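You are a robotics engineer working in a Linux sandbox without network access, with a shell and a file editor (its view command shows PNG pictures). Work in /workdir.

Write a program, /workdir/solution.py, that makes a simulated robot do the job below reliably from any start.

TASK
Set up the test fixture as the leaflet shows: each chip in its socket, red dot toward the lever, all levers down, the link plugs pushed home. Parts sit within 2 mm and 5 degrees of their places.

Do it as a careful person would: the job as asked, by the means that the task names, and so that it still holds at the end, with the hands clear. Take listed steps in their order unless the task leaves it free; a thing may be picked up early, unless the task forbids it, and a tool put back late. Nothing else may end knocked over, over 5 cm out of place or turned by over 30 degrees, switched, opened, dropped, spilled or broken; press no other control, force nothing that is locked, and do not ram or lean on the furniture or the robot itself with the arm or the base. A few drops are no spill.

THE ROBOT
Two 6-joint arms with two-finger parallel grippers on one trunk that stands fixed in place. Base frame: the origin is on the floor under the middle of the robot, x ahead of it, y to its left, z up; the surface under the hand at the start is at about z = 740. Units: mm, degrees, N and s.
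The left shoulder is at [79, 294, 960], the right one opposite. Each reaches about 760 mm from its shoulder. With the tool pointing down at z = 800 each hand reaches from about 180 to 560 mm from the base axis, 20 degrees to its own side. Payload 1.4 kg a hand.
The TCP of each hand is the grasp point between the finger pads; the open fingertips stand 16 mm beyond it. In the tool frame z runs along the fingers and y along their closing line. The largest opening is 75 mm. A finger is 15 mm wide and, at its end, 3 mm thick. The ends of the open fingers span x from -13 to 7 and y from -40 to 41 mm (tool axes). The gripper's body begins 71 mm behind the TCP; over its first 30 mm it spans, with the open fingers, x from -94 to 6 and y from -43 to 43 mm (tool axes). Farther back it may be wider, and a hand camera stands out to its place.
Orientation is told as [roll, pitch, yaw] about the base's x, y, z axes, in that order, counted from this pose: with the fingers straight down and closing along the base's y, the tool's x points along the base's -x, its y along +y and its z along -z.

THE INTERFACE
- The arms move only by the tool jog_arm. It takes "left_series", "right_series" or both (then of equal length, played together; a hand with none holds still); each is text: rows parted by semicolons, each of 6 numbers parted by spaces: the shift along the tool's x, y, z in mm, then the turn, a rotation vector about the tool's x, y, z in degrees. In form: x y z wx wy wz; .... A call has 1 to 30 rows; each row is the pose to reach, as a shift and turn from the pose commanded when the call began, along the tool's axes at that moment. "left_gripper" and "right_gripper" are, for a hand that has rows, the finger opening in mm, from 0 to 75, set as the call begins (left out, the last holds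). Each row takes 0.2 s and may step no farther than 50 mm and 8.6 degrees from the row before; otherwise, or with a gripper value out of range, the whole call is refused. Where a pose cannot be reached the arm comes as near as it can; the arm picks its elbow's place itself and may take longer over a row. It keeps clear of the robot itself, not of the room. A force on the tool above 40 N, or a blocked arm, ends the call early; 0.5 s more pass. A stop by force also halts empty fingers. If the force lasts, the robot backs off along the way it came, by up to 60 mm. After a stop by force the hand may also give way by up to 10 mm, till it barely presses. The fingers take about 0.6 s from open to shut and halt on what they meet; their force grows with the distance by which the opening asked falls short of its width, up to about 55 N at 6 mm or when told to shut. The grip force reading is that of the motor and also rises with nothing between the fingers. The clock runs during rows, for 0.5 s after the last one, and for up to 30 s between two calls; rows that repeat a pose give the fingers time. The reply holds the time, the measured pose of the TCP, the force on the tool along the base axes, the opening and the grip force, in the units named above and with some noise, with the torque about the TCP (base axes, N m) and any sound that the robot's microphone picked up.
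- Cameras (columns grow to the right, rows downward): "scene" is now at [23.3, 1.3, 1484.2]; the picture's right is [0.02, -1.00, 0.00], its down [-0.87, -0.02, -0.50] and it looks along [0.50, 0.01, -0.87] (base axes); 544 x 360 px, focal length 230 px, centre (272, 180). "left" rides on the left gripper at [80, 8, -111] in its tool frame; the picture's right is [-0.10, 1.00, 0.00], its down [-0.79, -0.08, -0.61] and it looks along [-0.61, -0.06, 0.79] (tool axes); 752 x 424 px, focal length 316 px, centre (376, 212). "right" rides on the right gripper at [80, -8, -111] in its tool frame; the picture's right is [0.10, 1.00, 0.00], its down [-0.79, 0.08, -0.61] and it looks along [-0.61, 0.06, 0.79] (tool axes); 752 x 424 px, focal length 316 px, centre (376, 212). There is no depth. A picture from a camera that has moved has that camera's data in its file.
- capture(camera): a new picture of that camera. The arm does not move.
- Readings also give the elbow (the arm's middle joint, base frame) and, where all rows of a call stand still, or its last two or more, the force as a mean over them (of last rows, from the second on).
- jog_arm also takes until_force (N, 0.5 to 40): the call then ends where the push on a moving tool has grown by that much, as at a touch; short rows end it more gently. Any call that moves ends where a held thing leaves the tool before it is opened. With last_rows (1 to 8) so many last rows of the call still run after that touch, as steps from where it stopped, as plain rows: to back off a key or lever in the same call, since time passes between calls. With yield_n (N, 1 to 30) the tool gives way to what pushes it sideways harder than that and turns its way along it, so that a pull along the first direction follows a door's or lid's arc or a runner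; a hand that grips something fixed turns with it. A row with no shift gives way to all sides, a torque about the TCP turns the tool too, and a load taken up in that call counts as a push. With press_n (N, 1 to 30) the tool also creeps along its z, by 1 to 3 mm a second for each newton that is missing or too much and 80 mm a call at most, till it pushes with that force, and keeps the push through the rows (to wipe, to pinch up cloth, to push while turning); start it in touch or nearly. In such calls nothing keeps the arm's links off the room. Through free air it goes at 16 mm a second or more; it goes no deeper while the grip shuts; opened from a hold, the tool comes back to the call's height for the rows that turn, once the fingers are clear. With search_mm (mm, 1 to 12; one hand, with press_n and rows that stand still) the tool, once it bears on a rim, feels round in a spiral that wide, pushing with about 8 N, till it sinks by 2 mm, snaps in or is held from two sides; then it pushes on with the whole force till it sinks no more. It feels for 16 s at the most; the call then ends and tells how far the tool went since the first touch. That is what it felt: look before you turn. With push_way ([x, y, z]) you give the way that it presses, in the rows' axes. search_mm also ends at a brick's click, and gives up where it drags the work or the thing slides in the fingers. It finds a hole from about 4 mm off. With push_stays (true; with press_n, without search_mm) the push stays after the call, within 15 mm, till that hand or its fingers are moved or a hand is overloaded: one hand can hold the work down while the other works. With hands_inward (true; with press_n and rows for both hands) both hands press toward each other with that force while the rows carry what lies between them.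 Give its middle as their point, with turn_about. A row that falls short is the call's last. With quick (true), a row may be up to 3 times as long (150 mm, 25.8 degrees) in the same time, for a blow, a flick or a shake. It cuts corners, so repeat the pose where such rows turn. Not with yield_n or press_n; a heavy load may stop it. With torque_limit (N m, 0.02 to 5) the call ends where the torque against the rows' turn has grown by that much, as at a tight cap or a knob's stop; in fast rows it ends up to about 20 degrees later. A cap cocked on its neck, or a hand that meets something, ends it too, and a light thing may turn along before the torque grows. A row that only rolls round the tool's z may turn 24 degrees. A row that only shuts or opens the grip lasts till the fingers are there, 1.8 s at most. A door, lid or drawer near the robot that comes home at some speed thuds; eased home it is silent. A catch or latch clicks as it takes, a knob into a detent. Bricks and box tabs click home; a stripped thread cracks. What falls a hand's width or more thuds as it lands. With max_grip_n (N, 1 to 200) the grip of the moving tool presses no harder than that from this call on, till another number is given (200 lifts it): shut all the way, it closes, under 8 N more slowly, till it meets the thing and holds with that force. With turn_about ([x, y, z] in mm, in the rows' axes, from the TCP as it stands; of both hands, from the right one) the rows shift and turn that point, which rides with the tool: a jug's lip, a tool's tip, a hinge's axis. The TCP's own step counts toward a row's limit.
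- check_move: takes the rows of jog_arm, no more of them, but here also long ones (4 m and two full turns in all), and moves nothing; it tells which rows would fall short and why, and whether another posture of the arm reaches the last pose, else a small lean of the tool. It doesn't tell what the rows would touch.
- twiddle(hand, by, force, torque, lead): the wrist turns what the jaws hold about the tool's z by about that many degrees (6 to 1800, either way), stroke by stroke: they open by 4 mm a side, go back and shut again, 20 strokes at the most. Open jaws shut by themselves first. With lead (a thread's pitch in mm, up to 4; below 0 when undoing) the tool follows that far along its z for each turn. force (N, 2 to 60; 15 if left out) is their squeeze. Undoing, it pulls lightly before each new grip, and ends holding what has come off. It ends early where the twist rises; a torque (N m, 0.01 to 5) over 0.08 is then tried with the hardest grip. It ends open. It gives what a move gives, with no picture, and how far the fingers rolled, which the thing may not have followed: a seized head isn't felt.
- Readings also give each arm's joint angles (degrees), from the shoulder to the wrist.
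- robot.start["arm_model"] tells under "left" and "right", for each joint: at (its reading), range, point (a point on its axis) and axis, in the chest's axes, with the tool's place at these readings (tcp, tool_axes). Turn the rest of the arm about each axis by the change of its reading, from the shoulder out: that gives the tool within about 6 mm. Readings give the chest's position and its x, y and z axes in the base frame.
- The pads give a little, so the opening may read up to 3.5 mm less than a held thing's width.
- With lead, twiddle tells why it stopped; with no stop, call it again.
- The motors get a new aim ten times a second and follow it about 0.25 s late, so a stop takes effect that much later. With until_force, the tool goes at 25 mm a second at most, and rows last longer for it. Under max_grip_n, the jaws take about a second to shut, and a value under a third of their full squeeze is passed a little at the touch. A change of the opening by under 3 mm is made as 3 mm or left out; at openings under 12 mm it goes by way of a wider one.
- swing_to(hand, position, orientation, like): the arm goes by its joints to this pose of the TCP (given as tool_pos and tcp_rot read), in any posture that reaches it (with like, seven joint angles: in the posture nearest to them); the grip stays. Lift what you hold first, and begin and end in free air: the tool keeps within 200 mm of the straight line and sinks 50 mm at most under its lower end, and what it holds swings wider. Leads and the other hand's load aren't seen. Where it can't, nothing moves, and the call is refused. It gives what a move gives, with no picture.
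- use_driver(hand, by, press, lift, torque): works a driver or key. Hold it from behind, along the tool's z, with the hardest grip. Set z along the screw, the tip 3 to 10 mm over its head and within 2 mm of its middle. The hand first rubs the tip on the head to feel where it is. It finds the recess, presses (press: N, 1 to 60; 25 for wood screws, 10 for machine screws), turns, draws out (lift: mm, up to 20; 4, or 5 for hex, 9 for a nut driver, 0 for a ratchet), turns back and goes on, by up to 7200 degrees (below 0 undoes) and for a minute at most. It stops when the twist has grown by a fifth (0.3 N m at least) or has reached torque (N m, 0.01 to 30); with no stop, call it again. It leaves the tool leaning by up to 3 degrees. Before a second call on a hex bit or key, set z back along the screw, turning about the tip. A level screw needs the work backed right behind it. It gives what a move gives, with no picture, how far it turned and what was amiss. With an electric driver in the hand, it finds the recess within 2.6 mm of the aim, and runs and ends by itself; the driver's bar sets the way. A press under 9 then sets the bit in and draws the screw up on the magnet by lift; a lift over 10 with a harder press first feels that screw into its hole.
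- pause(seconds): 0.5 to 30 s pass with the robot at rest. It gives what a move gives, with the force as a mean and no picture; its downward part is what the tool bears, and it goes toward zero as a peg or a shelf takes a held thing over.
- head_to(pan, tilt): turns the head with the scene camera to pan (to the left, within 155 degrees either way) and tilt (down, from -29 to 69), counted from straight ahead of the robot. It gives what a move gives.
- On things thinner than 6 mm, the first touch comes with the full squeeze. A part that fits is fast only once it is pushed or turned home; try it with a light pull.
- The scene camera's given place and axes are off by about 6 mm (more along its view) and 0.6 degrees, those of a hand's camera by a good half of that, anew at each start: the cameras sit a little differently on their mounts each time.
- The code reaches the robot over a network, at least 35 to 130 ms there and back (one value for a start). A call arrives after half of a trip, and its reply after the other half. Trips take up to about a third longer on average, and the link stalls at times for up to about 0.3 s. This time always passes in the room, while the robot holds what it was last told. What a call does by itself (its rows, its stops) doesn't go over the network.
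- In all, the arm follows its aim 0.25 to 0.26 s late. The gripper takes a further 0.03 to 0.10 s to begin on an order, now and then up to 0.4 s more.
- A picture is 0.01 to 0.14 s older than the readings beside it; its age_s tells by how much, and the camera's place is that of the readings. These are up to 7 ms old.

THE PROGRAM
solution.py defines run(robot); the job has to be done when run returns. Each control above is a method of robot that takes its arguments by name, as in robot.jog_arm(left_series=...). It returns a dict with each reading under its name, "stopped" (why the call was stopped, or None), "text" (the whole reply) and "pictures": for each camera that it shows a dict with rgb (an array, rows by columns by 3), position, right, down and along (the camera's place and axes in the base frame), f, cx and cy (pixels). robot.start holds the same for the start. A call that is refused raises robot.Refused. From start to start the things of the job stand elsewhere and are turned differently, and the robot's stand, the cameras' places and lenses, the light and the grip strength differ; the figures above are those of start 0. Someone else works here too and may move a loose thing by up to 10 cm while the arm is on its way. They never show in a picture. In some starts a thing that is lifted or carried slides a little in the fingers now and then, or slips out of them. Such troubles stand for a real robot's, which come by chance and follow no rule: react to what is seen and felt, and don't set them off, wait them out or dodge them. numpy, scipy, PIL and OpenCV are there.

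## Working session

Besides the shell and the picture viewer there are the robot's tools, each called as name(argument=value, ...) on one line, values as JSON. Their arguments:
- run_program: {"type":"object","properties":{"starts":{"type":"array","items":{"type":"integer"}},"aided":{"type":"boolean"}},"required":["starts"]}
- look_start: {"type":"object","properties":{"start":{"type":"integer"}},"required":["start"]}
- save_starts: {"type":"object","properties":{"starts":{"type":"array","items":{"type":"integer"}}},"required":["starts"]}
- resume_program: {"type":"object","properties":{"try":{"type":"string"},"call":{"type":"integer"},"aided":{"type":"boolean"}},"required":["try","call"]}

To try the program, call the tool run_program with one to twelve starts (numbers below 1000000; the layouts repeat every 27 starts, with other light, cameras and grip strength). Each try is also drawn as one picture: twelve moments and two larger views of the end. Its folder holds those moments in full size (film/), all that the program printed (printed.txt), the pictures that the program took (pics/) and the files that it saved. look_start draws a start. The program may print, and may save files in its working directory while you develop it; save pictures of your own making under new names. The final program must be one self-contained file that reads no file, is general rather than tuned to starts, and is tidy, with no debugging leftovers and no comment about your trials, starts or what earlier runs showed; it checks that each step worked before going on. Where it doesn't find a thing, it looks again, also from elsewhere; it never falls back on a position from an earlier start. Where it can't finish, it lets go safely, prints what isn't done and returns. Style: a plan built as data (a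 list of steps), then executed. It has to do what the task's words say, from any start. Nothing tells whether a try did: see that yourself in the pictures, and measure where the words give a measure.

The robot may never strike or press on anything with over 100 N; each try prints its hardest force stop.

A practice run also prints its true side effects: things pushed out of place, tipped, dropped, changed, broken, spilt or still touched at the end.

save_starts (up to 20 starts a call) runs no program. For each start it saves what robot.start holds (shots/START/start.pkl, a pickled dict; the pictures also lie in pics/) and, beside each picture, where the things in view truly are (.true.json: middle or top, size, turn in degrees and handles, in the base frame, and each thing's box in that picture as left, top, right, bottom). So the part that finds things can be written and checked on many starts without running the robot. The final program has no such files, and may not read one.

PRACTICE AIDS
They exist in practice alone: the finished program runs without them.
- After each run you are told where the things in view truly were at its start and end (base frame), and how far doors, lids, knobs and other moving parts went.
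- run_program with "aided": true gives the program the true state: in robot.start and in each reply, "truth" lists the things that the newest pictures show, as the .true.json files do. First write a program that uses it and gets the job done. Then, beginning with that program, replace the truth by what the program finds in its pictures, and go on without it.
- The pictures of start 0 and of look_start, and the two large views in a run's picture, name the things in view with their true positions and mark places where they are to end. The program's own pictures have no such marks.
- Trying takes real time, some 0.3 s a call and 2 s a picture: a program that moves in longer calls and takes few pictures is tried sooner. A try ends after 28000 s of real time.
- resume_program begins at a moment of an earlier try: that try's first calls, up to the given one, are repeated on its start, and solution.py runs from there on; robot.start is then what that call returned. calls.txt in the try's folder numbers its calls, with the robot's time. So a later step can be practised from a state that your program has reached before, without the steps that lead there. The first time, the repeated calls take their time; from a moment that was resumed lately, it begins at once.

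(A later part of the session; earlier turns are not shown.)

run_program(starts=[95,97,98,101])

```text
start 95: the program ran to its end; ended at 1289 s after 759 calls; force stops 3, the hardest at 43 N; side effects: none; picture: runs/030_start95/film.png
truly, at the start (base frame, mm): white chip middle [500.0, 262.0, 755.0], turned -82.0 degrees; purple chip middle [414.0, 298.0, 755.0], turned 98.0 degrees; grey chip middle [507.0, 214.0, 755.0], turned -82.0 degrees; purple chip middle [427.0, 203.0, 755.0], turned -82.0 degrees; white chip middle [421.0, 251.0, 755.0], turned 98.0 degrees; grey chip middle [493.0, 309.0, 755.0], turned -82.0 degrees; red link plug middle [668.0, -227.0, 746.0], turned -48.0 degrees; yellow link plug middle [373.0, -130.0, 746.0], turned 121.0 degrees; blue link plug middle [358.0, -226.0, 746.0], turned -144.0 degrees; white link plug middle [324.0, -312.0, 746.0], turned 56.0 degrees; socket six lever middle [454.0, -131.0, 801.0], turned to 0.0 degrees (shut 90.0, open 0.0); socket five lever middle [454.0, -81.0, 801.0], turned to 0.0 degrees (shut 90.0, open 0.0); socket four lever middle [454.0, -31.0, 801.0], turned to 0.0 degrees (shut 90.0, open 0.0); socket three lever middle [454.0, 19.0, 801.0], turned to 0.0 degrees (shut 90.0, open 0.0); socket two lever middle [454.0, 69.0, 801.0], turned to 0.0 degrees (shut 90.0, open 0.0); socket one lever middle [454.0, 119.0, 801.0], turned to 0.0 degrees (shut 90.0, open 0.0)
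truly, at the end (base frame, mm): white chip middle [501.0, 238.0, 750.0], turned -84.0 degrees; purple chip middle [485.0, 55.0, 785.0], turned -90.0 degrees; grey chip middle [485.0, 5.0, 785.0], turned -90.0 degrees; purple chip middle [495.0, 76.0, 778.0], turned 90.0 degrees; white chip middle [484.0, 105.0, 785.0], turned -90.0 degrees; grey chip middle [574.0, 188.0, 744.0], turned 161.0 degrees; red link plug middle [668.0, -227.0, 746.0], turned -48.0 degrees; yellow link plug middle [373.0, -130.0, 746.0], turned 121.0 degrees; blue link plug middle [358.0, -226.0, 746.0], turned -144.0 degrees; white link plug middle [324.0, -312.0, 746.0], turned 56.0 degrees; plug holder middle [490.0, -300.0, 751.0], turned -90.0 degrees; chip rest middle [460.0, 258.0, 748.0], turned -82.0 degrees; socket six lever middle [454.0, -131.0, 801.0], turned to 0.0 degrees (shut 90.0, open 0.0); socket one lever middle [454.0, 119.0, 801.0], turned to 0.0 degrees (shut 90.0, open 0.0); socket five lever middle [454.0, -81.0, 801.0], turned to 0.0 degrees (shut 90.0, open 0.0); socket two lever middle [451.0, 69.0, 801.0], turned to 8.2 degrees (shut 90.0, open 0.0)
truly, parts that move: socket six lever turns from 90 (shut) to 0 (open) degrees: 0 at the start, 0 to 0 on the way, 0 at the end; socket five lever turns from 90 (shut) to 0 (open) degrees: 0 at the start, 0 to 0 on the way, 0 at the end; socket four lever turns from 90 (shut) to 0 (open) degrees: 0 at the start, 0 to 0 on the way, 0 at the end; socket three lever turns from 90 (shut) to 0 (open) degrees: 0 at the start, 0 to 0 on the way, 0 at the end; socket two lever turns from 90 (shut) to 0 (open) degrees: 0 at the start, 0 to 8.2 on the way, 8.2 at the end; socket one lever turns from 90 (shut) to 0 (open) degrees: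 0 at the start, 0 to 0 on the way, 0 at the end
Not done: purple chip in socket 4 (the left arm was stopped: stopped in row 1 (left hand): the force on the tool passed its limit at 40 N (the readings are from after the stop); the commanded pose is now the measured one)

start 97: the program ran to its end; ended at 487 s after 285 calls; force stops 0; side effects: none; picture: runs/030_start97/film.png
truly, at the start (base frame, mm): white chip middle [581.0, 314.0, 755.0], turned -76.0 degrees; purple chip middle [492.0, 341.0, 755.0], turned 104.0 degrees; grey chip middle [593.0, 267.0, 755.0], turned -76.0 degrees; purple chip middle [515.0, 248.0, 755.0], turned -76.0 degrees; white chip middle [503.0, 294.0, 755.0], turned 104.0 degrees; grey chip middle [569.0, 360.0, 755.0], turned -76.0 degrees; red link plug middle [352.0, -134.0, 746.0], turned -153.0 degrees; yellow link plug middle [362.0, -66.0, 746.0], turned -145.0 degrees; blue link plug middle [574.0, -241.0, 746.0], turned -143.0 degrees; white link plug middle [331.0, -319.0, 750.0], turned -49.0 degrees; socket five lever middle [454.0, -81.0, 801.0], turned to 0.0 degrees (shut 90.0, open 0.0); socket four lever middle [454.0, -31.0, 801.0], turned to 0.0 degrees (shut 90.0, open 0.0); socket six lever middle [454.0, -131.0, 801.0], turned to 0.0 degrees (shut 90.0, open 0.0); socket three lever middle [454.0, 19.0, 801.0], turned to 0.0 degrees (shut 90.0, open 0.0); socket two lever middle [454.0, 69.0, 801.0], turned to 0.0 degrees (shut 90.0, open 0.0); socket one lever middle [454.0, 119.0, 801.0], turned to 0.0 degrees (shut 90.0, open 0.0)
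truly, at the end (base frame, mm): white chip middle [484.0, 105.0, 785.0], turned -90.0 degrees; purple chip middle [484.0, -44.0, 785.0], turned -90.0 degrees; grey chip middle [509.0, 32.0, 778.0], turned -87.0 degrees; purple chip middle [484.0, 55.0, 785.0], turned -91.0 degrees; white chip middle [503.0, 296.0, 755.0], turned 104.0 degrees; grey chip middle [569.0, 362.0, 755.0], turned -76.0 degrees; red link plug middle [352.0, -134.0, 746.0], turned -153.0 degrees; yellow link plug middle [362.0, -66.0, 746.0], turned -145.0 degrees; blue link plug middle [574.0, -241.0, 746.0], turned -143.0 degrees; white link plug middle [331.0, -319.0, 750.0], turned -49.0 degrees; plug holder middle [407.0, -304.0, 751.0], turned -51.0 degrees; chip rest middle [541.0, 306.0, 748.0], turned -76.0 degrees; socket six lever middle [454.0, -131.0, 801.0], turned to 0.0 degrees (shut 90.0, open 0.0); socket one lever middle [454.0, 119.0, 801.0], turned to 0.0 degrees (shut 90.0, open 0.0); socket five lever middle [454.0, -81.0, 801.0], turned to 0.0 degrees (shut 90.0, open 0.0); socket two lever middle [454.0, 69.0, 801.0], turned to 0.0 degrees (shut 90.0, open 0.0)
truly, parts that move: socket five lever turns from 90 (shut) to 0 (open) degrees: 0 at the start, 0 to 0 on the way, 0 at the end; socket four lever turns from 90 (shut) to 0 (open) degrees: 0 at the start, 0 to 0 on the way, 0 at the end; socket six lever turns from 90 (shut) to 0 (open) degrees: 0 at the start, 0 to 0 on the way, 0 at the end; socket three lever turns from 90 (shut) to 0 (open) degrees: 0 at the start, 0 to 0 on the way, 0 at the end; socket two lever turns from 90 (shut) to 0 (open) degrees: 0 at the start, 0 to 0 on the way, 0 at the end; socket one lever turns from 90 (shut) to 0 (open)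 degrees: 0 at the start, 0 to 0 on the way, 0 at the end
Not done: grey chip in socket 3 (gave up early)

start 98: the program ran to its end; ended at 964 s after 538 calls; force stops 0; side effects: none; picture: runs/030_start98/film.png
truly, at the start (base frame, mm): white chip middle [570.0, 200.0, 755.0], turned -77.0 degrees; purple chip middle [481.0, 229.0, 755.0], turned 103.0 degrees; grey chip middle [581.0, 154.0, 755.0], turned -77.0 degrees; purple chip middle [503.0, 136.0, 755.0], turned -77.0 degrees; white chip middle [492.0, 182.0, 755.0], turned 103.0 degrees; grey chip middle [559.0, 247.0, 755.0], turned -77.0 degrees; red link plug middle [660.0, -246.0, 746.0], turned -15.0 degrees; yellow link plug middle [330.0, -292.0, 746.0], turned -108.0 degrees; blue link plug middle [653.0, -330.0, 746.0], turned 21.0 degrees; white link plug middle [643.0, -131.0, 746.0], turned -38.0 degrees; socket four lever middle [454.0, -131.0, 801.0], turned to 0.0 degrees (shut 90.0, open 0.0); socket five lever middle [454.0, -181.0, 801.0], turned to 0.0 degrees (shut 90.0, open 0.0); socket three lever middle [454.0, -81.0, 801.0], turned to 0.0 degrees (shut 90.0, open 0.0); socket two lever middle [454.0, -31.0, 801.0], turned to 0.0 degrees (shut 90.0, open 0.0); socket one lever middle [454.0, 19.0, 801.0], turned to 0.0 degrees (shut 90.0, open 0.0); plug holder middle [490.0, -400.0, 751.0], turned -90.0 degrees
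truly, at the end (base frame, mm): white chip middle [504.0, 103.0, 753.0], turned 103.0 degrees; purple chip middle [485.0, -44.0, 785.0], turned -90.0 degrees; grey chip middle [483.0, -94.0, 785.0], turned -90.0 degrees; purple chip middle [460.0, -170.0, 778.0], turned 80.0 degrees; white chip middle [484.0, 6.0, 785.0], turned -90.0 degrees; grey chip middle [552.0, 217.0, 754.0], turned 118.0 degrees; red link plug middle [660.0, -246.0, 746.0], turned -15.0 degrees; yellow link plug middle [330.0, -292.0, 746.0], turned -108.0 degrees; blue link plug middle [653.0, -330.0, 746.0], turned 21.0 degrees; white link plug middle [643.0, -131.0, 746.0], turned -38.0 degrees; socket six lever middle [454.0, -231.0, 801.0], turned to 0.0 degrees (shut 90.0, open 0.0); plug holder middle [490.0, -400.0, 751.0], turned -90.0 degrees; socket five lever middle [454.0, -181.0, 801.0], turned to 0.0 degrees (shut 90.0, open 0.0); socket four lever middle [454.0, -131.0, 801.0], turned to -0.0 degrees (shut 90.0, open 0.0); chip rest middle [529.0, 195.0, 748.0], turned -77.0 degrees; socket three lever middle [454.0, -81.0, 801.0], turned to 0.0 degrees (shut 90.0, open 0.0)
truly, parts that move: socket four lever turns from 90 (shut) to 0 (open) degrees: 0 at the start, 0 to 0 on the way, -0 at the end; socket five lever turns from 90 (shut) to 0 (open) degrees: 0 at the start, 0 to 0 on the way, 0 at the end; socket three lever turns from 90 (shut) to 0 (open) degrees: 0 at the start, 0 to 0 on the way, 0 at the end; socket two lever turns from 90 (shut) to 0 (open) degrees: 0 at the start, 0 to 0 on the way, 0 at the end; socket one lever turns from 90 (shut) to 0 (open) degrees: 0 at the start, 0 to 0 on the way, 0 at the end; socket six lever turns from 90 (shut) to 0 (open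) degrees: 0 at the start, 0 to 0 on the way, 0 at the end
Not done: purple chip in socket 4 (gave up early)

start 101: the program ran to its end; ended at 650 s after 364 calls; force stops 0; side effects: none; picture: runs/030_start101/film.png
truly, at the start (base frame, mm): white chip middle [429.0, 219.0, 755.0], turned -75.0 degrees; purple chip middle [339.0, 244.0, 755.0], turned 105.0 degrees; grey chip middle [441.0, 173.0, 755.0], turned -75.0 degrees; purple chip middle [364.0, 151.0, 755.0], turned -75.0 degrees; white chip middle [351.0, 198.0, 755.0], turned 105.0 degrees; grey chip middle [416.0, 265.0, 755.0], turned -75.0 degrees; red link plug middle [686.0, -318.0, 746.0], turned -72.0 degrees; yellow link plug middle [400.0, -328.0, 746.0], turned 72.0 degrees; blue link plug middle [675.0, -201.0, 746.0], turned -1.0 degrees; white link plug middle [616.0, -331.0, 746.0], turned -41.0 degrees; plug holder middle [490.0, -400.0, 751.0], turned -90.0 degrees; socket six lever middle [454.0, -231.0, 801.0], turned to 0.0 degrees (shut 90.0, open 0.0); chip rest middle [390.0, 208.0, 748.0], turned -75.0 degrees; socket five lever middle [454.0, -181.0, 801.0], turned to 0.0 degrees (shut 90.0, open 0.0); socket four lever middle [454.0, -131.0, 801.0], turned to 0.0 degrees (shut 90.0, open 0.0)
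truly, at the end (base frame, mm): white chip middle [484.0, 6.0, 785.0], turned -90.0 degrees; purple chip middle [485.0, -144.0, 785.0], turned -90.0 degrees; grey chip middle [484.0, -95.0, 785.0], turned -90.0 degrees; purple chip middle [484.0, -44.0, 785.0], turned -90.0 degrees; white chip middle [354.0, 200.0, 755.0], turned 106.0 degrees; grey chip middle [417.0, 268.0, 755.0], turned -74.0 degrees; red link plug middle [686.0, -318.0, 746.0], turned -72.0 degrees; yellow link plug middle [400.0, -328.0, 746.0], turned 72.0 degrees; blue link plug middle [675.0, -201.0, 746.0], turned -1.0 degrees; white link plug middle [616.0, -331.0, 746.0], turned -41.0 degrees; socket six lever middle [454.0, -231.0, 801.0], turned to 0.0 degrees (shut 90.0, open 0.0); plug holder middle [490.0, -400.0, 751.0], turned -90.0 degrees; socket five lever middle [454.0, -181.0, 801.0], turned to 0.0 degrees (shut 90.0, open 0.0); chip rest middle [392.0, 211.0, 748.0], turned -74.0 degrees; socket four lever middle [454.0, -131.0, 801.0], turned to 0.0 degrees (shut 90.0, open 0.0); socket three lever middle [454.0, -81.0, 801.0], turned to 0.0 degrees (shut 90.0, open 0.0)
truly, parts that move: socket six lever turns from 90 (shut) to 0 (open) degrees: 0 at the start, 0 to 0 on the way, 0 at the end; socket five lever turns from 90 (shut) to 0 (open) degrees: 0 at the start, 0 to 0 on the way, 0 at the end; socket four lever turns from 90 (shut) to 0 (open) degrees: 0 at the start, 0 to 0 on the way, 0 at the end; socket three lever turns from 90 (shut) to 0 (open) degrees: 0 at the start, 0 to 0 on the way, 0 at the end; socket two lever turns from 90 (shut) to 0 (open) degrees: 0 at the start, 0 to 0 on the way, 0 at the end; socket one lever turns from 90 (shut) to 0 (open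) degrees: 0 at the start, 0 to 0 on the way, 0 at the end
The fixture is set up.
```

```bash
cd /workdir && for s in 95 97 98 101; do echo == $s; grep -E "STEP|DROP|TROUBLE|route|stage|upturned.* 0\.[89]" runs/030_start$s/out.txt | sed 's/  */ /g; s/\[ /[/g' | cut -c1-130; done | head -230
```

```text
== 95
[25] STEP white chip in socket 1
[29] route white 1.29 left 4 [494.06 267.61 756.89] 8.37
[41] DROP chip white 5 16 [490.3 178.21 820.51] True
[41] TROUBLE dropped on purpose
[44] TROUBLE the white chip is not in the hand
[46] route white 8.12 left 10 [413.79 256.28 758.87] -171.68
[55] stage 7.79 [340. 120. 748.] 60.0
[63] route white 1.72 left 3 [337.76 122.29 747.75] 60.11
[87] STEP purple chip in socket 2
[87] route purple 1.43 left 4 [420.64 208.94 759.23] 8.37
[102] DROP chip purple 10 18 [475.62 63.1 860.44] True
[102] TROUBLE dropped on purpose
[105] TROUBLE the purple chip is not in the hand
[107] upturned purple 0.93 56 [488.82 82.31 777.37] 0.01 0.06
[107] route purple 57.25 left 5 [488.82 82.31 777.37] 0.01
[119] TROUBLE the purple chip is not in the hand
[122] TROUBLE the purple chip is not in the hand
[124] upturned purple 0.95 57 [488.68 82.44 777.69] -0.05 0.61
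[124] route purple 59.27 left 5 [488.68 82.44 777.69] -0.05
[136] TROUBLE the purple chip is not in the hand
[139] TROUBLE the purple chip is not in the hand
[141] upturned purple 0.92 55 [488.91 82.34 777.04] 0.24 0.02
[141] route purple 67.27 left 5 [488.91 82.34 777.04] 0.24
[153] TROUBLE the purple chip is not in the hand
[156] TROUBLE the purple chip is not in the hand
[158] upturned purple 0.98 59 [489.11 82.21 776.53] 0.27 0.52
[158] route purple 8.26 left 10 [406.95 303.74 758.81] -171.7
[170] stage 7.93 [340. 100. 748.] 105.0
[177] route purple 2.17 right 5 [338.29 101.98 748.07] 105.3
[211] STEP grey chip in socket 3
[211] route grey 1.47 left 4 [487.02 315.48 757.13] 8.3
[225] DROP chip grey 14 25 [494.06 56. 836.55] True
[225] TROUBLE dropped on purpose
[228] TROUBLE the grey chip is not in the hand
[231] route grey 3.41 left 3 [500.58 220.94 756.97] 8.29
[266] STEP purple chip in socket 4
[266] route purple 103.85 left 3 [489.11 82.21 776.53] 0.27
[278] TROUBLE the purple chip is not in the hand
[281] TROUBLE the purple chip is not in the hand
[286] upturned purple 0.95 57 [488.14 82.72 781.57] -0.0 4.58
[286] route purple 74.94 left 5 [488.14 82.72 781.57] -0.0
[302] TROUBLE the purple chip is not in the hand
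[305] TROUBLE the purple chip is not in the hand
[307] upturned purple 0.97 58 [488.82 82.28 776.94] -0.38 0.01
[307] route purple 105.22 left 3 [488.82 82.28 776.94] -0.38
[323] TROUBLE the purple chip is not in the hand
[326] TROUBLE the purple chip is not in the hand
[328] upturned purple 0.97 58 [488.57 82.52 777.56] 0.4 0.06
[328] route purple 105.3 left 5 [488.57 82.52 777.56] 0.4
[340] TROUBLE the purple chip is not in the hand
[343] TROUBLE the purple chip is not in the hand
[345] upturned purple 0.92 55 [488.94 82.3 776.65] 0.25 0.01
[345] route purple 111.11 left 3 [488.94 82.3 776.65] 0.25
[362] TROUBLE the purple chip is not in the hand
[365] TROUBLE the purple chip is not in the hand
[367] upturned purple 0.95 57 [488.73 82.42 777.3 ] -0.11 0.0
[367] route purple 111.04 left 5 [488.73 82.42 777.3 ] -0.11
[379] TROUBLE the left arm was stopped: stopped in row 1 (left hand): the force on the tool passed its limit at 42 N (the readings
[381] route purple 111.47 left 3 [488.5 82.49 777.23] 0.03
[397] TROUBLE the purple chip is not in the hand
[400] TROUBLE the purple chip is not in the hand
[402] upturned purple 0.97 58 [488.73 82.44 777.22] -0.03 0.02
[402] route purple 115.52 left 5 [488.73 82.44 777.22] -0.03
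[412] TROUBLE the purple chip is not in the hand
[415] TROUBLE the purple chip is not in the hand
[417] upturned purple 0.93 56 [488.96 82.28 776.61] 0.17 0.01
[417] route purple 119.4 left 3 [488.96 82.28 776.61] 0.17
[434] TROUBLE the purple chip is not in the hand
[437] TROUBLE the purple chip is not in the hand
[439] upturned purple 0.9 54 [488.75 82.41 777.14] 0.28 0.01
[439] route purple 119.98 left 3 [488.75 82.41 777.14] 0.28
[456] TROUBLE the purple chip is not in the hand
[459] TROUBLE the purple chip is not in the hand
[461] upturned purple 0.95 57 [488.65 82.5 776.76] 0.28 0.74
[461] route purple 122.46 left 5 [488.65 82.5 776.76] 0.28
[469] TROUBLE the left arm was stopped: stopped in row 1 (left hand): the force on the tool passed its limit at 43 N (the readings
[471] route purple 125.16 left 5 [488.7 82.56 776.73] 0.01
[483] TROUBLE the purple chip is not in the hand
[486] TROUBLE the purple chip is not in the hand
[488] upturned purple 0.97 58 [488.73 82.46 776.63] -0.04 0.02
[488] route purple 127.36 left 3 [488.73 82.46 776.63] -0.04
[500] TROUBLE the purple chip is not in the hand
[503] TROUBLE the purple chip is not in the hand
[505] upturned purple 0.95 57 [488.42 82.61 777.4 ] 0.36 0.03
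[505] route purple 125.04 left 5 [488.42 82.61 777.4 ] 0.36
[515] TROUBLE the purple chip is not in the hand
[518] TROUBLE the purple chip is not in the hand
[523] upturned purple 0.92 55 [487.71 82.9 781.56] 0.05 4.4
[523] route purple 95.0 left 6 [487.71 82.9 781.56] 0.05
[539] TROUBLE the purple chip is not in the hand
[542] TROUBLE the purple chip is not in the hand
[543] TROUBLE the left arm was stopped: stopped in row 5 (left hand): the held thing left the tool; the commanded pose is now the 
[609] upturned purple 0.23 11 [492.96 642.29 745.95] 36.9 0.92
[615] route purple 68.44 left 6 [489.21 84.45 785.22] 0.61
[625] TROUBLE the purple chip is not where it was
[631] upturned purple 0.95 57 [488.74 82.42 776.86] 0.47 0.02
[631] route purple 129.79 left 3 [488.74 82.42 776.86] 0.47
[650] TROUBLE the purple chip is not in the hand
[653] TROUBLE the purple chip is not in the hand
[655] upturned purple 0.95 57 [488.52 82.45 777.19] 0.03 0.03
[655] route purple 131.73 left 3 [488.52 82.45 777.19] 0.03
[672] TROUBLE the purple chip is not in the hand
[675] TROUBLE the purple chip is not in the hand
[677] upturned purple 0.95 57 [488.36 82.6 777.08] 0.35 0.01
[677] route purple 131.15 left 5 [488.36 82.6 777.08] 0.35
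[687] TROUBLE the purple chip is not in the hand
[690] TROUBLE the purple chip is not in the hand
[692] upturned purple 0.95 57 [488.59 82.41 776.49] -0.1 0.04
[692] route purple 140.1 left 3 [488.59 82.41 776.49] -0.1
[704] TROUBLE the purple chip is not in the hand
[707] TROUBLE the purple chip is not in the hand
[709] upturned purple 0.93 56 [488.33 82.62 777.2 ] 0.09 0.02
[709] route purple 134.4 left 5 [488.33 82.62 777.2 ] 0.09
[719] TROUBLE the purple chip is not in the hand
[722] TROUBLE the purple chip is not in the hand
[724] upturned purple 0.93 56 [488.48 82.47 776.78] -0.1 0.0
[724] route purple 142.37 left 3 [488.48 82.47 776.78] -0.1
[738] TROUBLE the purple chip is not in the hand
[741] TROUBLE the purple chip is not in the hand
[743] upturned purple 0.97 58 [488.24 82.67 777.42] 0.06 0.42
[743] route purple 137.06 left 5 [488.24 82.67 777.42] 0.06
[751] TROUBLE the left arm was stopped: stopped in row 1 (left hand): the force on the tool passed its limit at 40 N (the readings
== 97
[25] STEP white chip in socket 1
[29] route white 1.43 left 4 [589.05 307.02 753.99] 14.09
[44] DROP chip white 11 20 [499.06 115. 837.37] True
[44] TROUBLE dropped on purpose
[47] TROUBLE the white chip is not in the hand
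[49] route white 1.38 left 4 [516.49 191.11 747.84] 29.25
[75] STEP purple chip in socket 2
[75] route purple 1.43 left 4 [520.11 240.14 756.83] 14.16
[94] DROP chip purple 10 18 [490.47 59.35 838.85] True
[94] TROUBLE dropped on purpose
[97] TROUBLE the purple chip is not in the hand
[99] upturned purple 0.69 27 [463.33 149.6 747.5 ] 155.29 0.94
[101] upturned purple 0.98 41 [457.1 152.58 746.07] 154.84 0.01
[101] route purple 13.58 left 13 [457.1 152.58 746.07] 154.84
[112] stage 7.72 [360. 240. 748.] -90.0
[123] upturned purple 0.93 56 [358.44 231.29 748.51] 89.69 0.03
[123] route purple 1.66 left 4 [358.76 231.2 747.74] -90.37
[160] STEP grey chip in socket 3
[160] route grey 1.68 left 4 [597.52 261.32 757.69] 13.63
[172] DROP chip grey 16 23 [486.99 0.94 838.61] True
[172] TROUBLE dropped on purpose
[175] TROUBLE the grey chip is not in the hand
[178] upturned grey 0.97 58 [509.94 25.47 786.82] 2.93 3.02
[178] route grey 44.72 left 5 [512. 25.06 782.27] 3.11
[191] TROUBLE the grey chip is not in the hand
[194] TROUBLE the grey chip is not in the hand
[198] upturned grey 0.93 56 [513.47 25.95 785.2 ] 0.51 10.77
[200] upturned grey 0.98 59 [511.88 25.52 783.02] 3.71 0.08
[200] upturned grey 0.82 49 [637.51 -207.27 780.61] 40.77 0.16
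[202] TROUBLE gave up early
[202] STEP purple chip in socket 4
[211] route purple 7.76 left 10 [495.82 335.24 756.81] -165.88
[223] stage 7.36 [360. 40. 748.] 75.0
[226] DROP chip purple 15 33 [440.18 152.38 858.05] True
[226] TROUBLE dropped on purpose
[229] TROUBLE the purple chip is not in the hand
[231] upturned purple 0.8 45 [459.31 224.72 747.06] 72.5 0.05
[231] route purple 14.26 left 6 [459.31 224.72 747.06] 72.5
[241] stage 7.58 [360. 100. 748.] 60.0
[253] route purple 2.73 left 5 [363.73 113.14 748.77] -119.67
== 98
[26] STEP white chip in socket 1
[29] route white 1.58 left 4 [574.03 201.13 758. ] 12.89
[44] DROP chip white 13 19 [482.45 3.73 842.9 ] True
[44] TROUBLE dropped on purpose
[47] TROUBLE the white chip is not in the hand
[50] route white 7.76 left 10 [494.32 182.15 759.94] -167.02
[63] stage 7.34 [360. 100. 748.] 90.0
[71] route white 1.68 right 4 [358.13 100.47 747.92] 89.95
[101] STEP purple chip in socket 2
[101] route purple 1.99 left 5 [505.12 135.13 760.11] 12.99
[116] DROP chip purple 10 17 [483.37 -42.57 840.58] True
[116] TROUBLE dropped on purpose
[119] TROUBLE the purple chip is not in the hand
[122] upturned purple 0.93 56 [490.89 -22.12 781.53] -3.22 3.38
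[122] route purple 45.39 right 5 [490.89 -22.12 781.53] -3.22
[137] TROUBLE the purple chip is not in the hand
[140] TROUBLE the purple chip is not in the hand
[144] upturned purple 0.95 57 [492.18 -22.68 777.09] -2.56 0.07
[144] route purple 7.57 left 10 [484.63 230.47 757.61] -166.31
[156] stage 7.19 [360. 100. 748.] 90.0
[164] route purple 1.53 right 4 [357.77 100.53 748.14] 90.3
[193] STEP grey chip in socket 3
[193] route grey 3.41 left 6 [563.49 248.94 757.66] 13.18
[207] DROP chip grey 4 27 [563.69 203.49 801.75] True
[207] TROUBLE dropped on purpose
[210] TROUBLE the grey chip is not in the hand
[213] upturned grey 0.88 53 [559.08 210.37 740.48] 28.19 0.04
[213] upturned grey 0.97 58 [582.7 150.78 753.79] 13.24 2.89
[213] route grey 3.43 left 6 [581.78 151.46 756.15] 12.51
[280] STEP purple chip in socket 4
[280] route purple 103.92 right 5 [492.18 -22.68 777.09] -2.56
[294] TROUBLE the purple chip is not in the hand
[297] TROUBLE the purple chip is not in the hand
[301] upturned purple 0.92 55 [492.33 -22.64 776.72] -2.65 0.06
[301] route purple 114.49 right 5 [492.33 -22.64 776.72] -2.65
[314] TROUBLE the purple chip is not in the hand
[317] TROUBLE the purple chip is not in the hand
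[321] upturned purple 0.92 55 [491.52 -23.13 779.37] -2.79 2.7
[321] route purple 82.58 right 5 [491.52 -23.13 779.37] -2.79
[334] TROUBLE the purple chip is not in the hand
[337] TROUBLE the purple chip is not in the hand
[341] upturned purple 0.95 57 [493.99 -19.35 776.59] -2.87 0.09
[341] route purple 101.82 right 3 [493.99 -19.35 776.59] -2.87
[355] TROUBLE the purple chip is not in the hand
[358] TROUBLE the purple chip is not in the hand
[362] upturned purple 0.95 57 [493.7 -19.67 777.29] -2.86 0.07
[362] route purple 103.23 right 5 [493.7 -19.67 777.29] -2.86
[376] TROUBLE the purple chip is not in the hand
[379] TROUBLE the purple chip is not in the hand
[383] upturned purple 0.97 58 [494.15 -19.43 776.23] -2.74 0.03
[383] route purple 111.4 right 3 [494.15 -19.43 776.23] -2.74
[397] TROUBLE the purple chip is not in the hand
[400] TROUBLE the purple chip is not in the hand
[404] upturned purple 0.92 55 [493.65 -19.64 777.46] -2.45 0.06
[404] route purple 105.65 right 5 [493.65 -19.64 777.46] -2.45
[418] TROUBLE the purple chip is not in the hand
[421] TROUBLE the purple chip is not in the hand
[425] upturned purple 0.92 55 [493.07 -19.96 779.51] -2.35 2.6
[425] route purple 90.2 right 3 [493.07 -19.96 779.51] -2.35
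[439] TROUBLE the purple chip is not in the hand
[442] TROUBLE the purple chip is not in the hand
[446] upturned purple 0.95 57 [496.03 -23.69 778.24] 0.47 1.06
[446] route purple 121.22 right 5 [496.03 -23.69 778.24] 0.47
[457] TROUBLE the purple chip is not in the hand
[460] TROUBLE the purple chip is not in the hand
```

```bash
cd /workdir && cat src/10_geometry.py | sed -n 1,88p && sed -n 1,254p src/40_arm.py
```

```text
"""Sets up the test fixture: six chips into their sockets, six levers down, four link plugs home.

The arms are soft and their readings are off, so every fine move is guided by the hand's own camera,
which places itself by the printed board and fits the parts' outlines. The plan is at the end of the file.
"""
from contextlib import suppress
from itertools import product

import cv2
import numpy as np
from scipy.optimize import least_squares
from scipy.spatial.transform import Rotation

# ---------------------------------------------------------------- geometry (mm, degrees)

inv = np.linalg.inv
norm = np.linalg.norm
DOWN = np.diag([-1., 1., -1., 1.])      # tool axes with the fingers straight down
TABLE = 740.


def pose(shift=(0, 0, 0), turn=(0, 0, 0)):
    """Rigid transform(s) from a shift and a rotation vector."""
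    shift, turn = np.broadcast_arrays(np.asarray(shift, float), np.asarray(turn, float))
    M = np.zeros(shift.shape[:-1] + (4, 4))
    M[..., :3, :3] = Rotation.from_rotvec(np.radians(turn).reshape(-1, 3)).as_matrix().reshape(M.shape[:-2] + (3, 3))
    M[..., :3, 3], M[..., 3, 3] = shift, 1
    return M


def parts(M):
    """Shift and rotation vector of transform(s), as six numbers."""
    turn = Rotation.from_matrix(M[..., :3, :3].reshape(-1, 3, 3)).as_rotvec().reshape(M.shape[:-2] + (3,))
    return np.concatenate([M[..., :3, 3], np.degrees(turn)], -1)


def spin(axis, degrees):
    """Rotation(s) about one coordinate axis."""
    a = np.radians(degrees)
    M = np.zeros(np.shape(a) + (4, 4))
    i, j = (axis + 1) % 3, (axis + 2) % 3
    M[..., axis, axis] = M[..., 3, 3] = 1
    M[..., i, i] = M[..., j, j] = np.cos(a)
    M[..., j, i] = np.sin(a)
    M[..., i, j] = -np.sin(a)
    return M


def shift(x=0., y=0., z=0.):
    M = np.eye(4)
    M[:3, 3] = x, y, z
    return M


def level(x, y, z, yaw):
    return shift(x, y, z) @ spin(2, yaw)


def raised(X, rise):
    return shift(z=rise) @ X


def apart(A, B):
    return norm(A[..., :3, 3] - B[..., :3, 3], axis=-1)


def heading(M):
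    return np.degrees(np.arctan2(M[..., 1, 0], M[..., 0, 0]))


def wrap(degrees):
    return (degrees + 180) % 360 - 180


def carry(M, points):
    return np.asarray(points, float) @ np.swapaxes(M[..., :3, :3], -1, -2) + M[..., None, :3, 3]


def unit(v):
    return v / (norm(v, axis=-1, keepdims=True) + 1e-9)


def between(A, B, count):
    """Poses on the straight way from A (left out) to B."""
    d = parts(inv(A) @ B) * np.arange(1, count + 1)[:, None] / count
    return A @ pose(d[:, :3], d[:, 3:])


# ---------------------------------------------------------------- one arm with its camera

FRICTION_BAND = np.array([.2, .65, .2, .2, .2, 0])      # how far each joint trails its command
STIFFNESS = np.array([1.3, 1.2, 1.3, .175, .175, .175])     # N m for each degree that a joint is held back
ERROR_DOUBT = np.r_[[12] * 3, [2.5] * 3, [3.5] * 6, .2, .3, .8, 1, 5]     # of the base, the joints, their sag, the reach
PARKED = np.array([-25., -5, 100, 70, 90, 0])
JOINT_SETS = np.array([[m >> k & 1 for k in range(5)] + [1] for m in range(32)], bool)


class Trouble(Exception):
    """Something did not work out."""
    def __init__(self, text): super().__init__(text); note('TROUBLE', text)  #dev


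class Missing(Trouble):
    """A thing is nowhere to be seen."""


def camera_of(picture):
    u, _, vt = np.linalg.svd(np.c_[picture['right'], picture['down'], picture['along']])
    camera = shift(*picture['position'])
    camera[:3, :3] = u @ vt
    return camera


class Arm:
    """Moves a soft arm whose readings are off: a model of that error is learnt from the fixture."""

    def __init__(self, robot, side):
        self.robot, self.side, self.s = robot, side, SIDES[side]
        self.read(robot.start)
        self.mount = inv(self.reading) @ camera_of(robot.start['pictures'][side])
        self.sent, self.aim, self.way = self.q.copy(), self.q.copy(), np.zeros(6)
        self.error, self.hub, self.sightings = np.zeros(len(ERROR_DOUBT)), shift(500, 0, BOARD), []
        self.touch_up = np.eye(4)       # what the latest picture adds to the model
        self.lost_track, self.glow = False, .8
        self.greys, self.table = [], []     # samples of the colours that the camera gives these
        self.load = self.grasp = self.hold = None       # what the hand holds, by which grasp, and its pose in the tool frame

    def read(self, reply):
        self.reading = shift(*reply[self.side + '_tool_pos'])
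        self.reading[:3, :3] = Rotation.from_euler('xyz', reply[self.side + '_tcp_rot'], degrees=True).as_matrix()
        self.reading = self.reading @ DOWN
        q = np.delete(reply[self.side + '_joint angles'], 2)
        places = forward(self.s, q + np.r_[np.zeros((1, 6)), .01 * np.eye(6)])[:, :3, 3]
        J = (places[1:] - places[0]).T / .01
        self.q = q + np.linalg.solve(J.T @ J + np.eye(6), J.T @ (self.reading[:3, 3] - places[0]))
        self.opening = reply[self.side + '_grip_width']
        self.force = np.array(reply[self.side + '_ft_force'])  #dev
        self.heard = str(reply.get('heard'))

    # ---- where the hand truly is

    def base(self, error):
        return self.hub @ pose(error[:3], error[3:6]) @ inv(self.hub)

    def bend(self, q, error):
        return error[6:12] + np.r_[0, error[12:16], 0] * gravity_torques(self.s, q)

    def stretch(self, q, error):
        """The TCP's pose if the arm were long enough, by how much it is too short for that, and in which direction."""
        frames, base = link_frames(self.s, q + self.bend(q, error)), self.base(error)
        way = (base @ frames[3] - frames[1])[..., :3, 3]
        return base @ frames[-1], norm(way, axis=-1) - UPPER - FORE + error[16], unit(way)

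    def model(self, q, error):
        G, short, way = self.stretch(q, error)
        G[..., :3, 3] -= np.logaddexp(0, short)[..., None] * way
        return G

    def pose_at(self, q):
        return self.touch_up @ self.model(q, self.error)

    @property
    def pose(self):
        return self.pose_at(self.q)

    @property
    def parked(self):
        return abs(self.q - PARKED).max() < 5

    def bearing(self, point):
        """The direction in which a point lies from the shoulder."""
        return np.degrees(np.arctan2(point[1] + 300 * self.s, point[0] - 60))

    def joints_for(self, G):
        true = q = backward(self.s, inv(self.touch_up @ self.base(self.error)) @ G)
        for _ in range(3):
            q = true - self.bend(q, self.error)
        return np.where(true[..., 2:3] > np.degrees(BEND) + 3, q, LOWEST - 9)

    def reaches(self, G, room):
        return joint_room(self.joints_for(G)) >= room

    def learn(self, G, information):
        """Take in that the TCP is truly at G, as far as the information (tool axes) goes."""
        doubt = inv(information + 1e-6 * np.eye(6)) + np.diag([.8, .8, .8, .15, .15, .15]) ** 2
        near = [k for k, seen in enumerate(self.sightings) if abs(seen[0] - self.q).max() < 3]
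        if len(near) > 1:
            del self.sightings[near[0]]
        self.sightings.append((self.q.copy(), inv(G), np.linalg.cholesky(inv(doubt)).T))
        q, there, weight = map(np.array, zip(*self.sightings))

        def misses(scaled):
            miss = np.einsum('nij,nj->ni', weight, parts(there @ self.model(q, scaled * ERROR_DOUBT)))
            return np.r_[(miss / (1 + (miss ** 2).sum(1, keepdims=True) / 40) ** .25).ravel(), scaled]

        self.error = least_squares(misses, self.error / ERROR_DOUBT, method='lm', xtol=1e-4).x * ERROR_DOUBT

    # ---- pictures

    def view(self, covered=True):
        picture = self.robot.capture(camera=self.side)['pictures'][self.side]
        keep('view', self.side, picture, self.pose, self.mount, self.opening, self.q, self.glow)  #dev
        cover = [carry(self.pose, part) for part in gripper_parts(self.opening)] if covered else ()
        return View(picture, self.pose @ self.mount, cover, self.glow if covered else 0)

    def find_mount(self):
        """Measure where the camera sits from the outline of the open fingers."""
        view, outline, G = self.view(False), finger_outline(self.opening), self.pose
        poses = G @ pose(grid(*[(10, 1.25)] * 3))
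        fit = Fit([view], lambda eye: outline, G, (3, 3, 3, .3, .3, .3), view.camera,
                  poses[match(view, outline, poses, 2.5).argmax()], (5, 4, 3, 2), False)
        note('mount', self.side, fit.share, parts(inv(fit.pose) @ G))  #dev
        if fit.share > .55:
            self.mount = inv(fit.pose) @ view.camera
        return fit.share > .55

    # ---- motion

    def order(self, control, **arguments):
        tension = self.sent - self.q
        try:
            reply = control(**arguments)
        except self.robot.Refused as refusal:
            raise Trouble(f'the {self.side} arm refused: {refusal}')
        self.read(reply)
        if reply['stopped'] or 'out of reach' in reply['text']:
            self.sent = self.aim = self.q + (0 if reply['stopped'] else tension)
            self.lost_track = True
            raise Trouble(f'the {self.side} arm was stopped: {reply["stopped"] or "it cannot get there"}')

    def swing(self, q):
        """Go through free air to a posture; this also fixes the pose that later rows count from."""
        G = forward(self.s, q)
        self.order(self.robot.swing_to, hand=self.side, position=G[:3, 3].tolist(), like=np.insert(q, 2, 0).tolist(),
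                   orientation=Rotation.from_matrix((G @ DOWN)[:3, :3]).as_euler('xyz', degrees=True).tolist())
        self.sent, self.aim, self.touch_up, self.lost_track = q.copy(), q.copy(), np.eye(4), False

    def regain(self):
        """When the pose that the rows count from is unsure: lift the hand, away from the body
        if that is near, and fix that pose anew."""
        way = spin(2, self.bearing(self.reading[:3, 3]))[:3, :3] @ [body_room(self.q) < 20, 0, 1]
        with suppress(Trouble):
            self.jog(np.outer(np.arange(1, 11) * 7, np.r_[way @ self.reading[:3, :3], 0, 0, 0]))
        self.swing(np.clip(self.q, LOWEST + 8, HIGHEST - 8))

    def send(self, aims, grip=None, squeeze=200):
        """Play joint aims. The last rows rock the wrist roll: the robot's own solver skips steps
        that are too small, and this keeps it working till it has converged."""
        aims = np.clip(np.array(aims + aims[-1:] * 2), LOWEST - 1, HIGHEST + 1)
        rows = aims.copy()
        rocked = min(4, len(rows))
        rows[-rocked:, 5] += .35 + .7 * (-1.) ** np.arange(rocked, 0, -1)
        steps, last = [], self.sent
        for row in rows:
            d = np.diff(parts(inv(forward(self.s, last)) @ forward(self.s, np.linspace(last, row, 9))), axis=0)
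            count = 1 + int(8 * max(norm(d[:, :3], axis=1).max() / 42, norm(d[:, 3:], axis=1).max() / 7.2))
            steps += list(np.linspace(last, row, count + 1)[1:])
            last = row
        extra = {} if grip is None else {self.side + '_gripper': float(grip), 'max_grip_n': squeeze}
        while steps:
            rows = parts(inv(forward(self.s, self.sent)) @ forward(self.s, np.array(steps[:30])))
            count = int(np.cumprod(norm(rows[:, 3:], axis=1) < 100).sum())
            count = count if count == len(steps) else max(1, min(count, len(steps) - 4))
            self.jog(rows[:count], **extra)
            self.sent, self.aim, steps, extra = steps[count - 1], aims[-1], steps[count:], {}

    def jog(self, rows, **options):
        series = '; '.join(' '.join(f'{v:.4f}' for v in row) for row in rows)
        self.order(self.robot.jog_arm, **{self.side + '_series': series}, **options)

    def follow(self, postures, **grip):
        """Pass through postures, leading each joint by its friction band."""
        room = joint_room(postures) - min(joint_room(self.q), 0)
        if room[-1] < -1.5 or room.min() < -4:
            raise Trouble(f'the {self.side} arm cannot reach that far')
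        aims, last = [], self.q
        for q in postures:
            self.way = np.where(abs(q - last) > .04, np.sign(q - last), self.way)
            aims.append(q + self.way * FRICTION_BAND)
            last = q
        self.send(aims, **grip)
        if abs(self.q - last).max() > 10:
            self.lost_track = True
            raise Trouble(f'the {self.side} arm has not followed')

    def glide(self, G, speed=12., **grip):
        """Straight to G at so many mm a row."""
        d = parts(inv(self.pose) @ G)
        self.follow(self.joints_for(between(self.pose, G, 1 + int(max(norm(d[:3]) / speed, norm(d[3:]) / 4)))), **grip)

    def settle(self, X, at=np.eye(4), within=.6, tries=6, weights=(1, 1, 1, .5, .5, .7)):
        """Bring the frame at (in the tool's) to X. Joints move in little jerks, so each try uses
        as few of them as it can."""
        weights = np.array(weights, float)
        for attempt in range(tries + 1):
            here = self.pose @ at
            miss = np.r_[X[:3, 3] - here[:3, 3], parts(X @ inv(here))[3:]] * weights
            if attempt == tries or norm(miss[:3]) < within and norm(miss[3:]) < within:
                note('  settled', attempt, miss / weights)  #dev
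                return norm(miss[:3]) < within
            moved = self.pose_at(self.q + .01 * np.eye(6)) @ at
            J = (np.c_[moved[:, :3, 3] - here[:3, 3], parts(moved @ inv(here))[:, 3:]] * weights).T / .01
            steps = np.array([np.linalg.lstsq(J * used, miss, rcond=None)[0] for used in JOINT_SETS])
            cost = ((steps @ J.T - miss) ** 2 + JOINT_SETS * np.array([.3, .4, .8, .5, .15, 0]) ** 2 + .5 * steps ** 2).sum(1)
            self.shove(steps[cost.argmin()])

    def shove(self, step, rows=2):
        """Turn the joints by a little; those that stay keep the aims at which they came to rest."""
        moving = abs(step) > .03
        aim = np.where(np.sign(step) == self.way, self.aim + step, self.q + step + .8 * np.sign(step) * FRICTION_BAND)
        aim[5] = self.aim[5] + .7 * step[5]
        self.way = np.where(moving, np.sign(step), self.way)
        self.send([np.where(moving, aim - step * max(0, 1 - (k + 2) / rows), self.aim) for k in range(rows)])

    def nudge(self, way, rows=3):
        """Shift the tool by a few mm (base axes)."""
        here, there = self.joints_for(np.array([self.pose, shift(*way) @ self.pose]))
        if abs(there - here).max() > 15:
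            raise Trouble(f'the {self.side} arm cannot reach that far')
        self.shove(there - here, rows)

    def give(self, q, force, point):
        """How far each joint gives under its share of a force (N, base axes) at a point of the tool."""
        places = carry(self.pose_at(q + np.r_[np.zeros((1, 6)), .01 * np.eye(6)]), [point])[:, 0]
        return (places[1:] - places[0]) @ force / np.radians(.01) / 1000 / STIFFNESS

    def lean(self, G, force, point, rows=4, rub=np.zeros((0, 3))):
        """Press at a point of the tool that is held back at G, by sending the joints beyond their
        places. Then keep that up while going through the shifts of rub."""
        q = self.joints_for(pose(np.r_[np.zeros((1, 3)), rub]) @ G)
        aims = q + self.give(q[0], force, point)
        if abs(q - self.q).max() > 15 or body_room(aims).min() < -18:
            raise Trouble(f'the {self.side} arm cannot bear on that place')
        self.send([*np.linspace(self.aim, aims[0], rows + 1)[1:], *(aims[1:] + np.sign(np.diff(q, axis=0)) * FRICTION_BAND)])

    def relax(self, rows=4):
        self.send([*np.linspace(self.aim, self.q, rows + 1)[1:]])

    def grip(self, opening, squeeze=200, rows=4):
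        self.jog(np.zeros((rows, 6)), **{self.side + '_gripper': float(opening), 'max_grip_n': squeeze})
```

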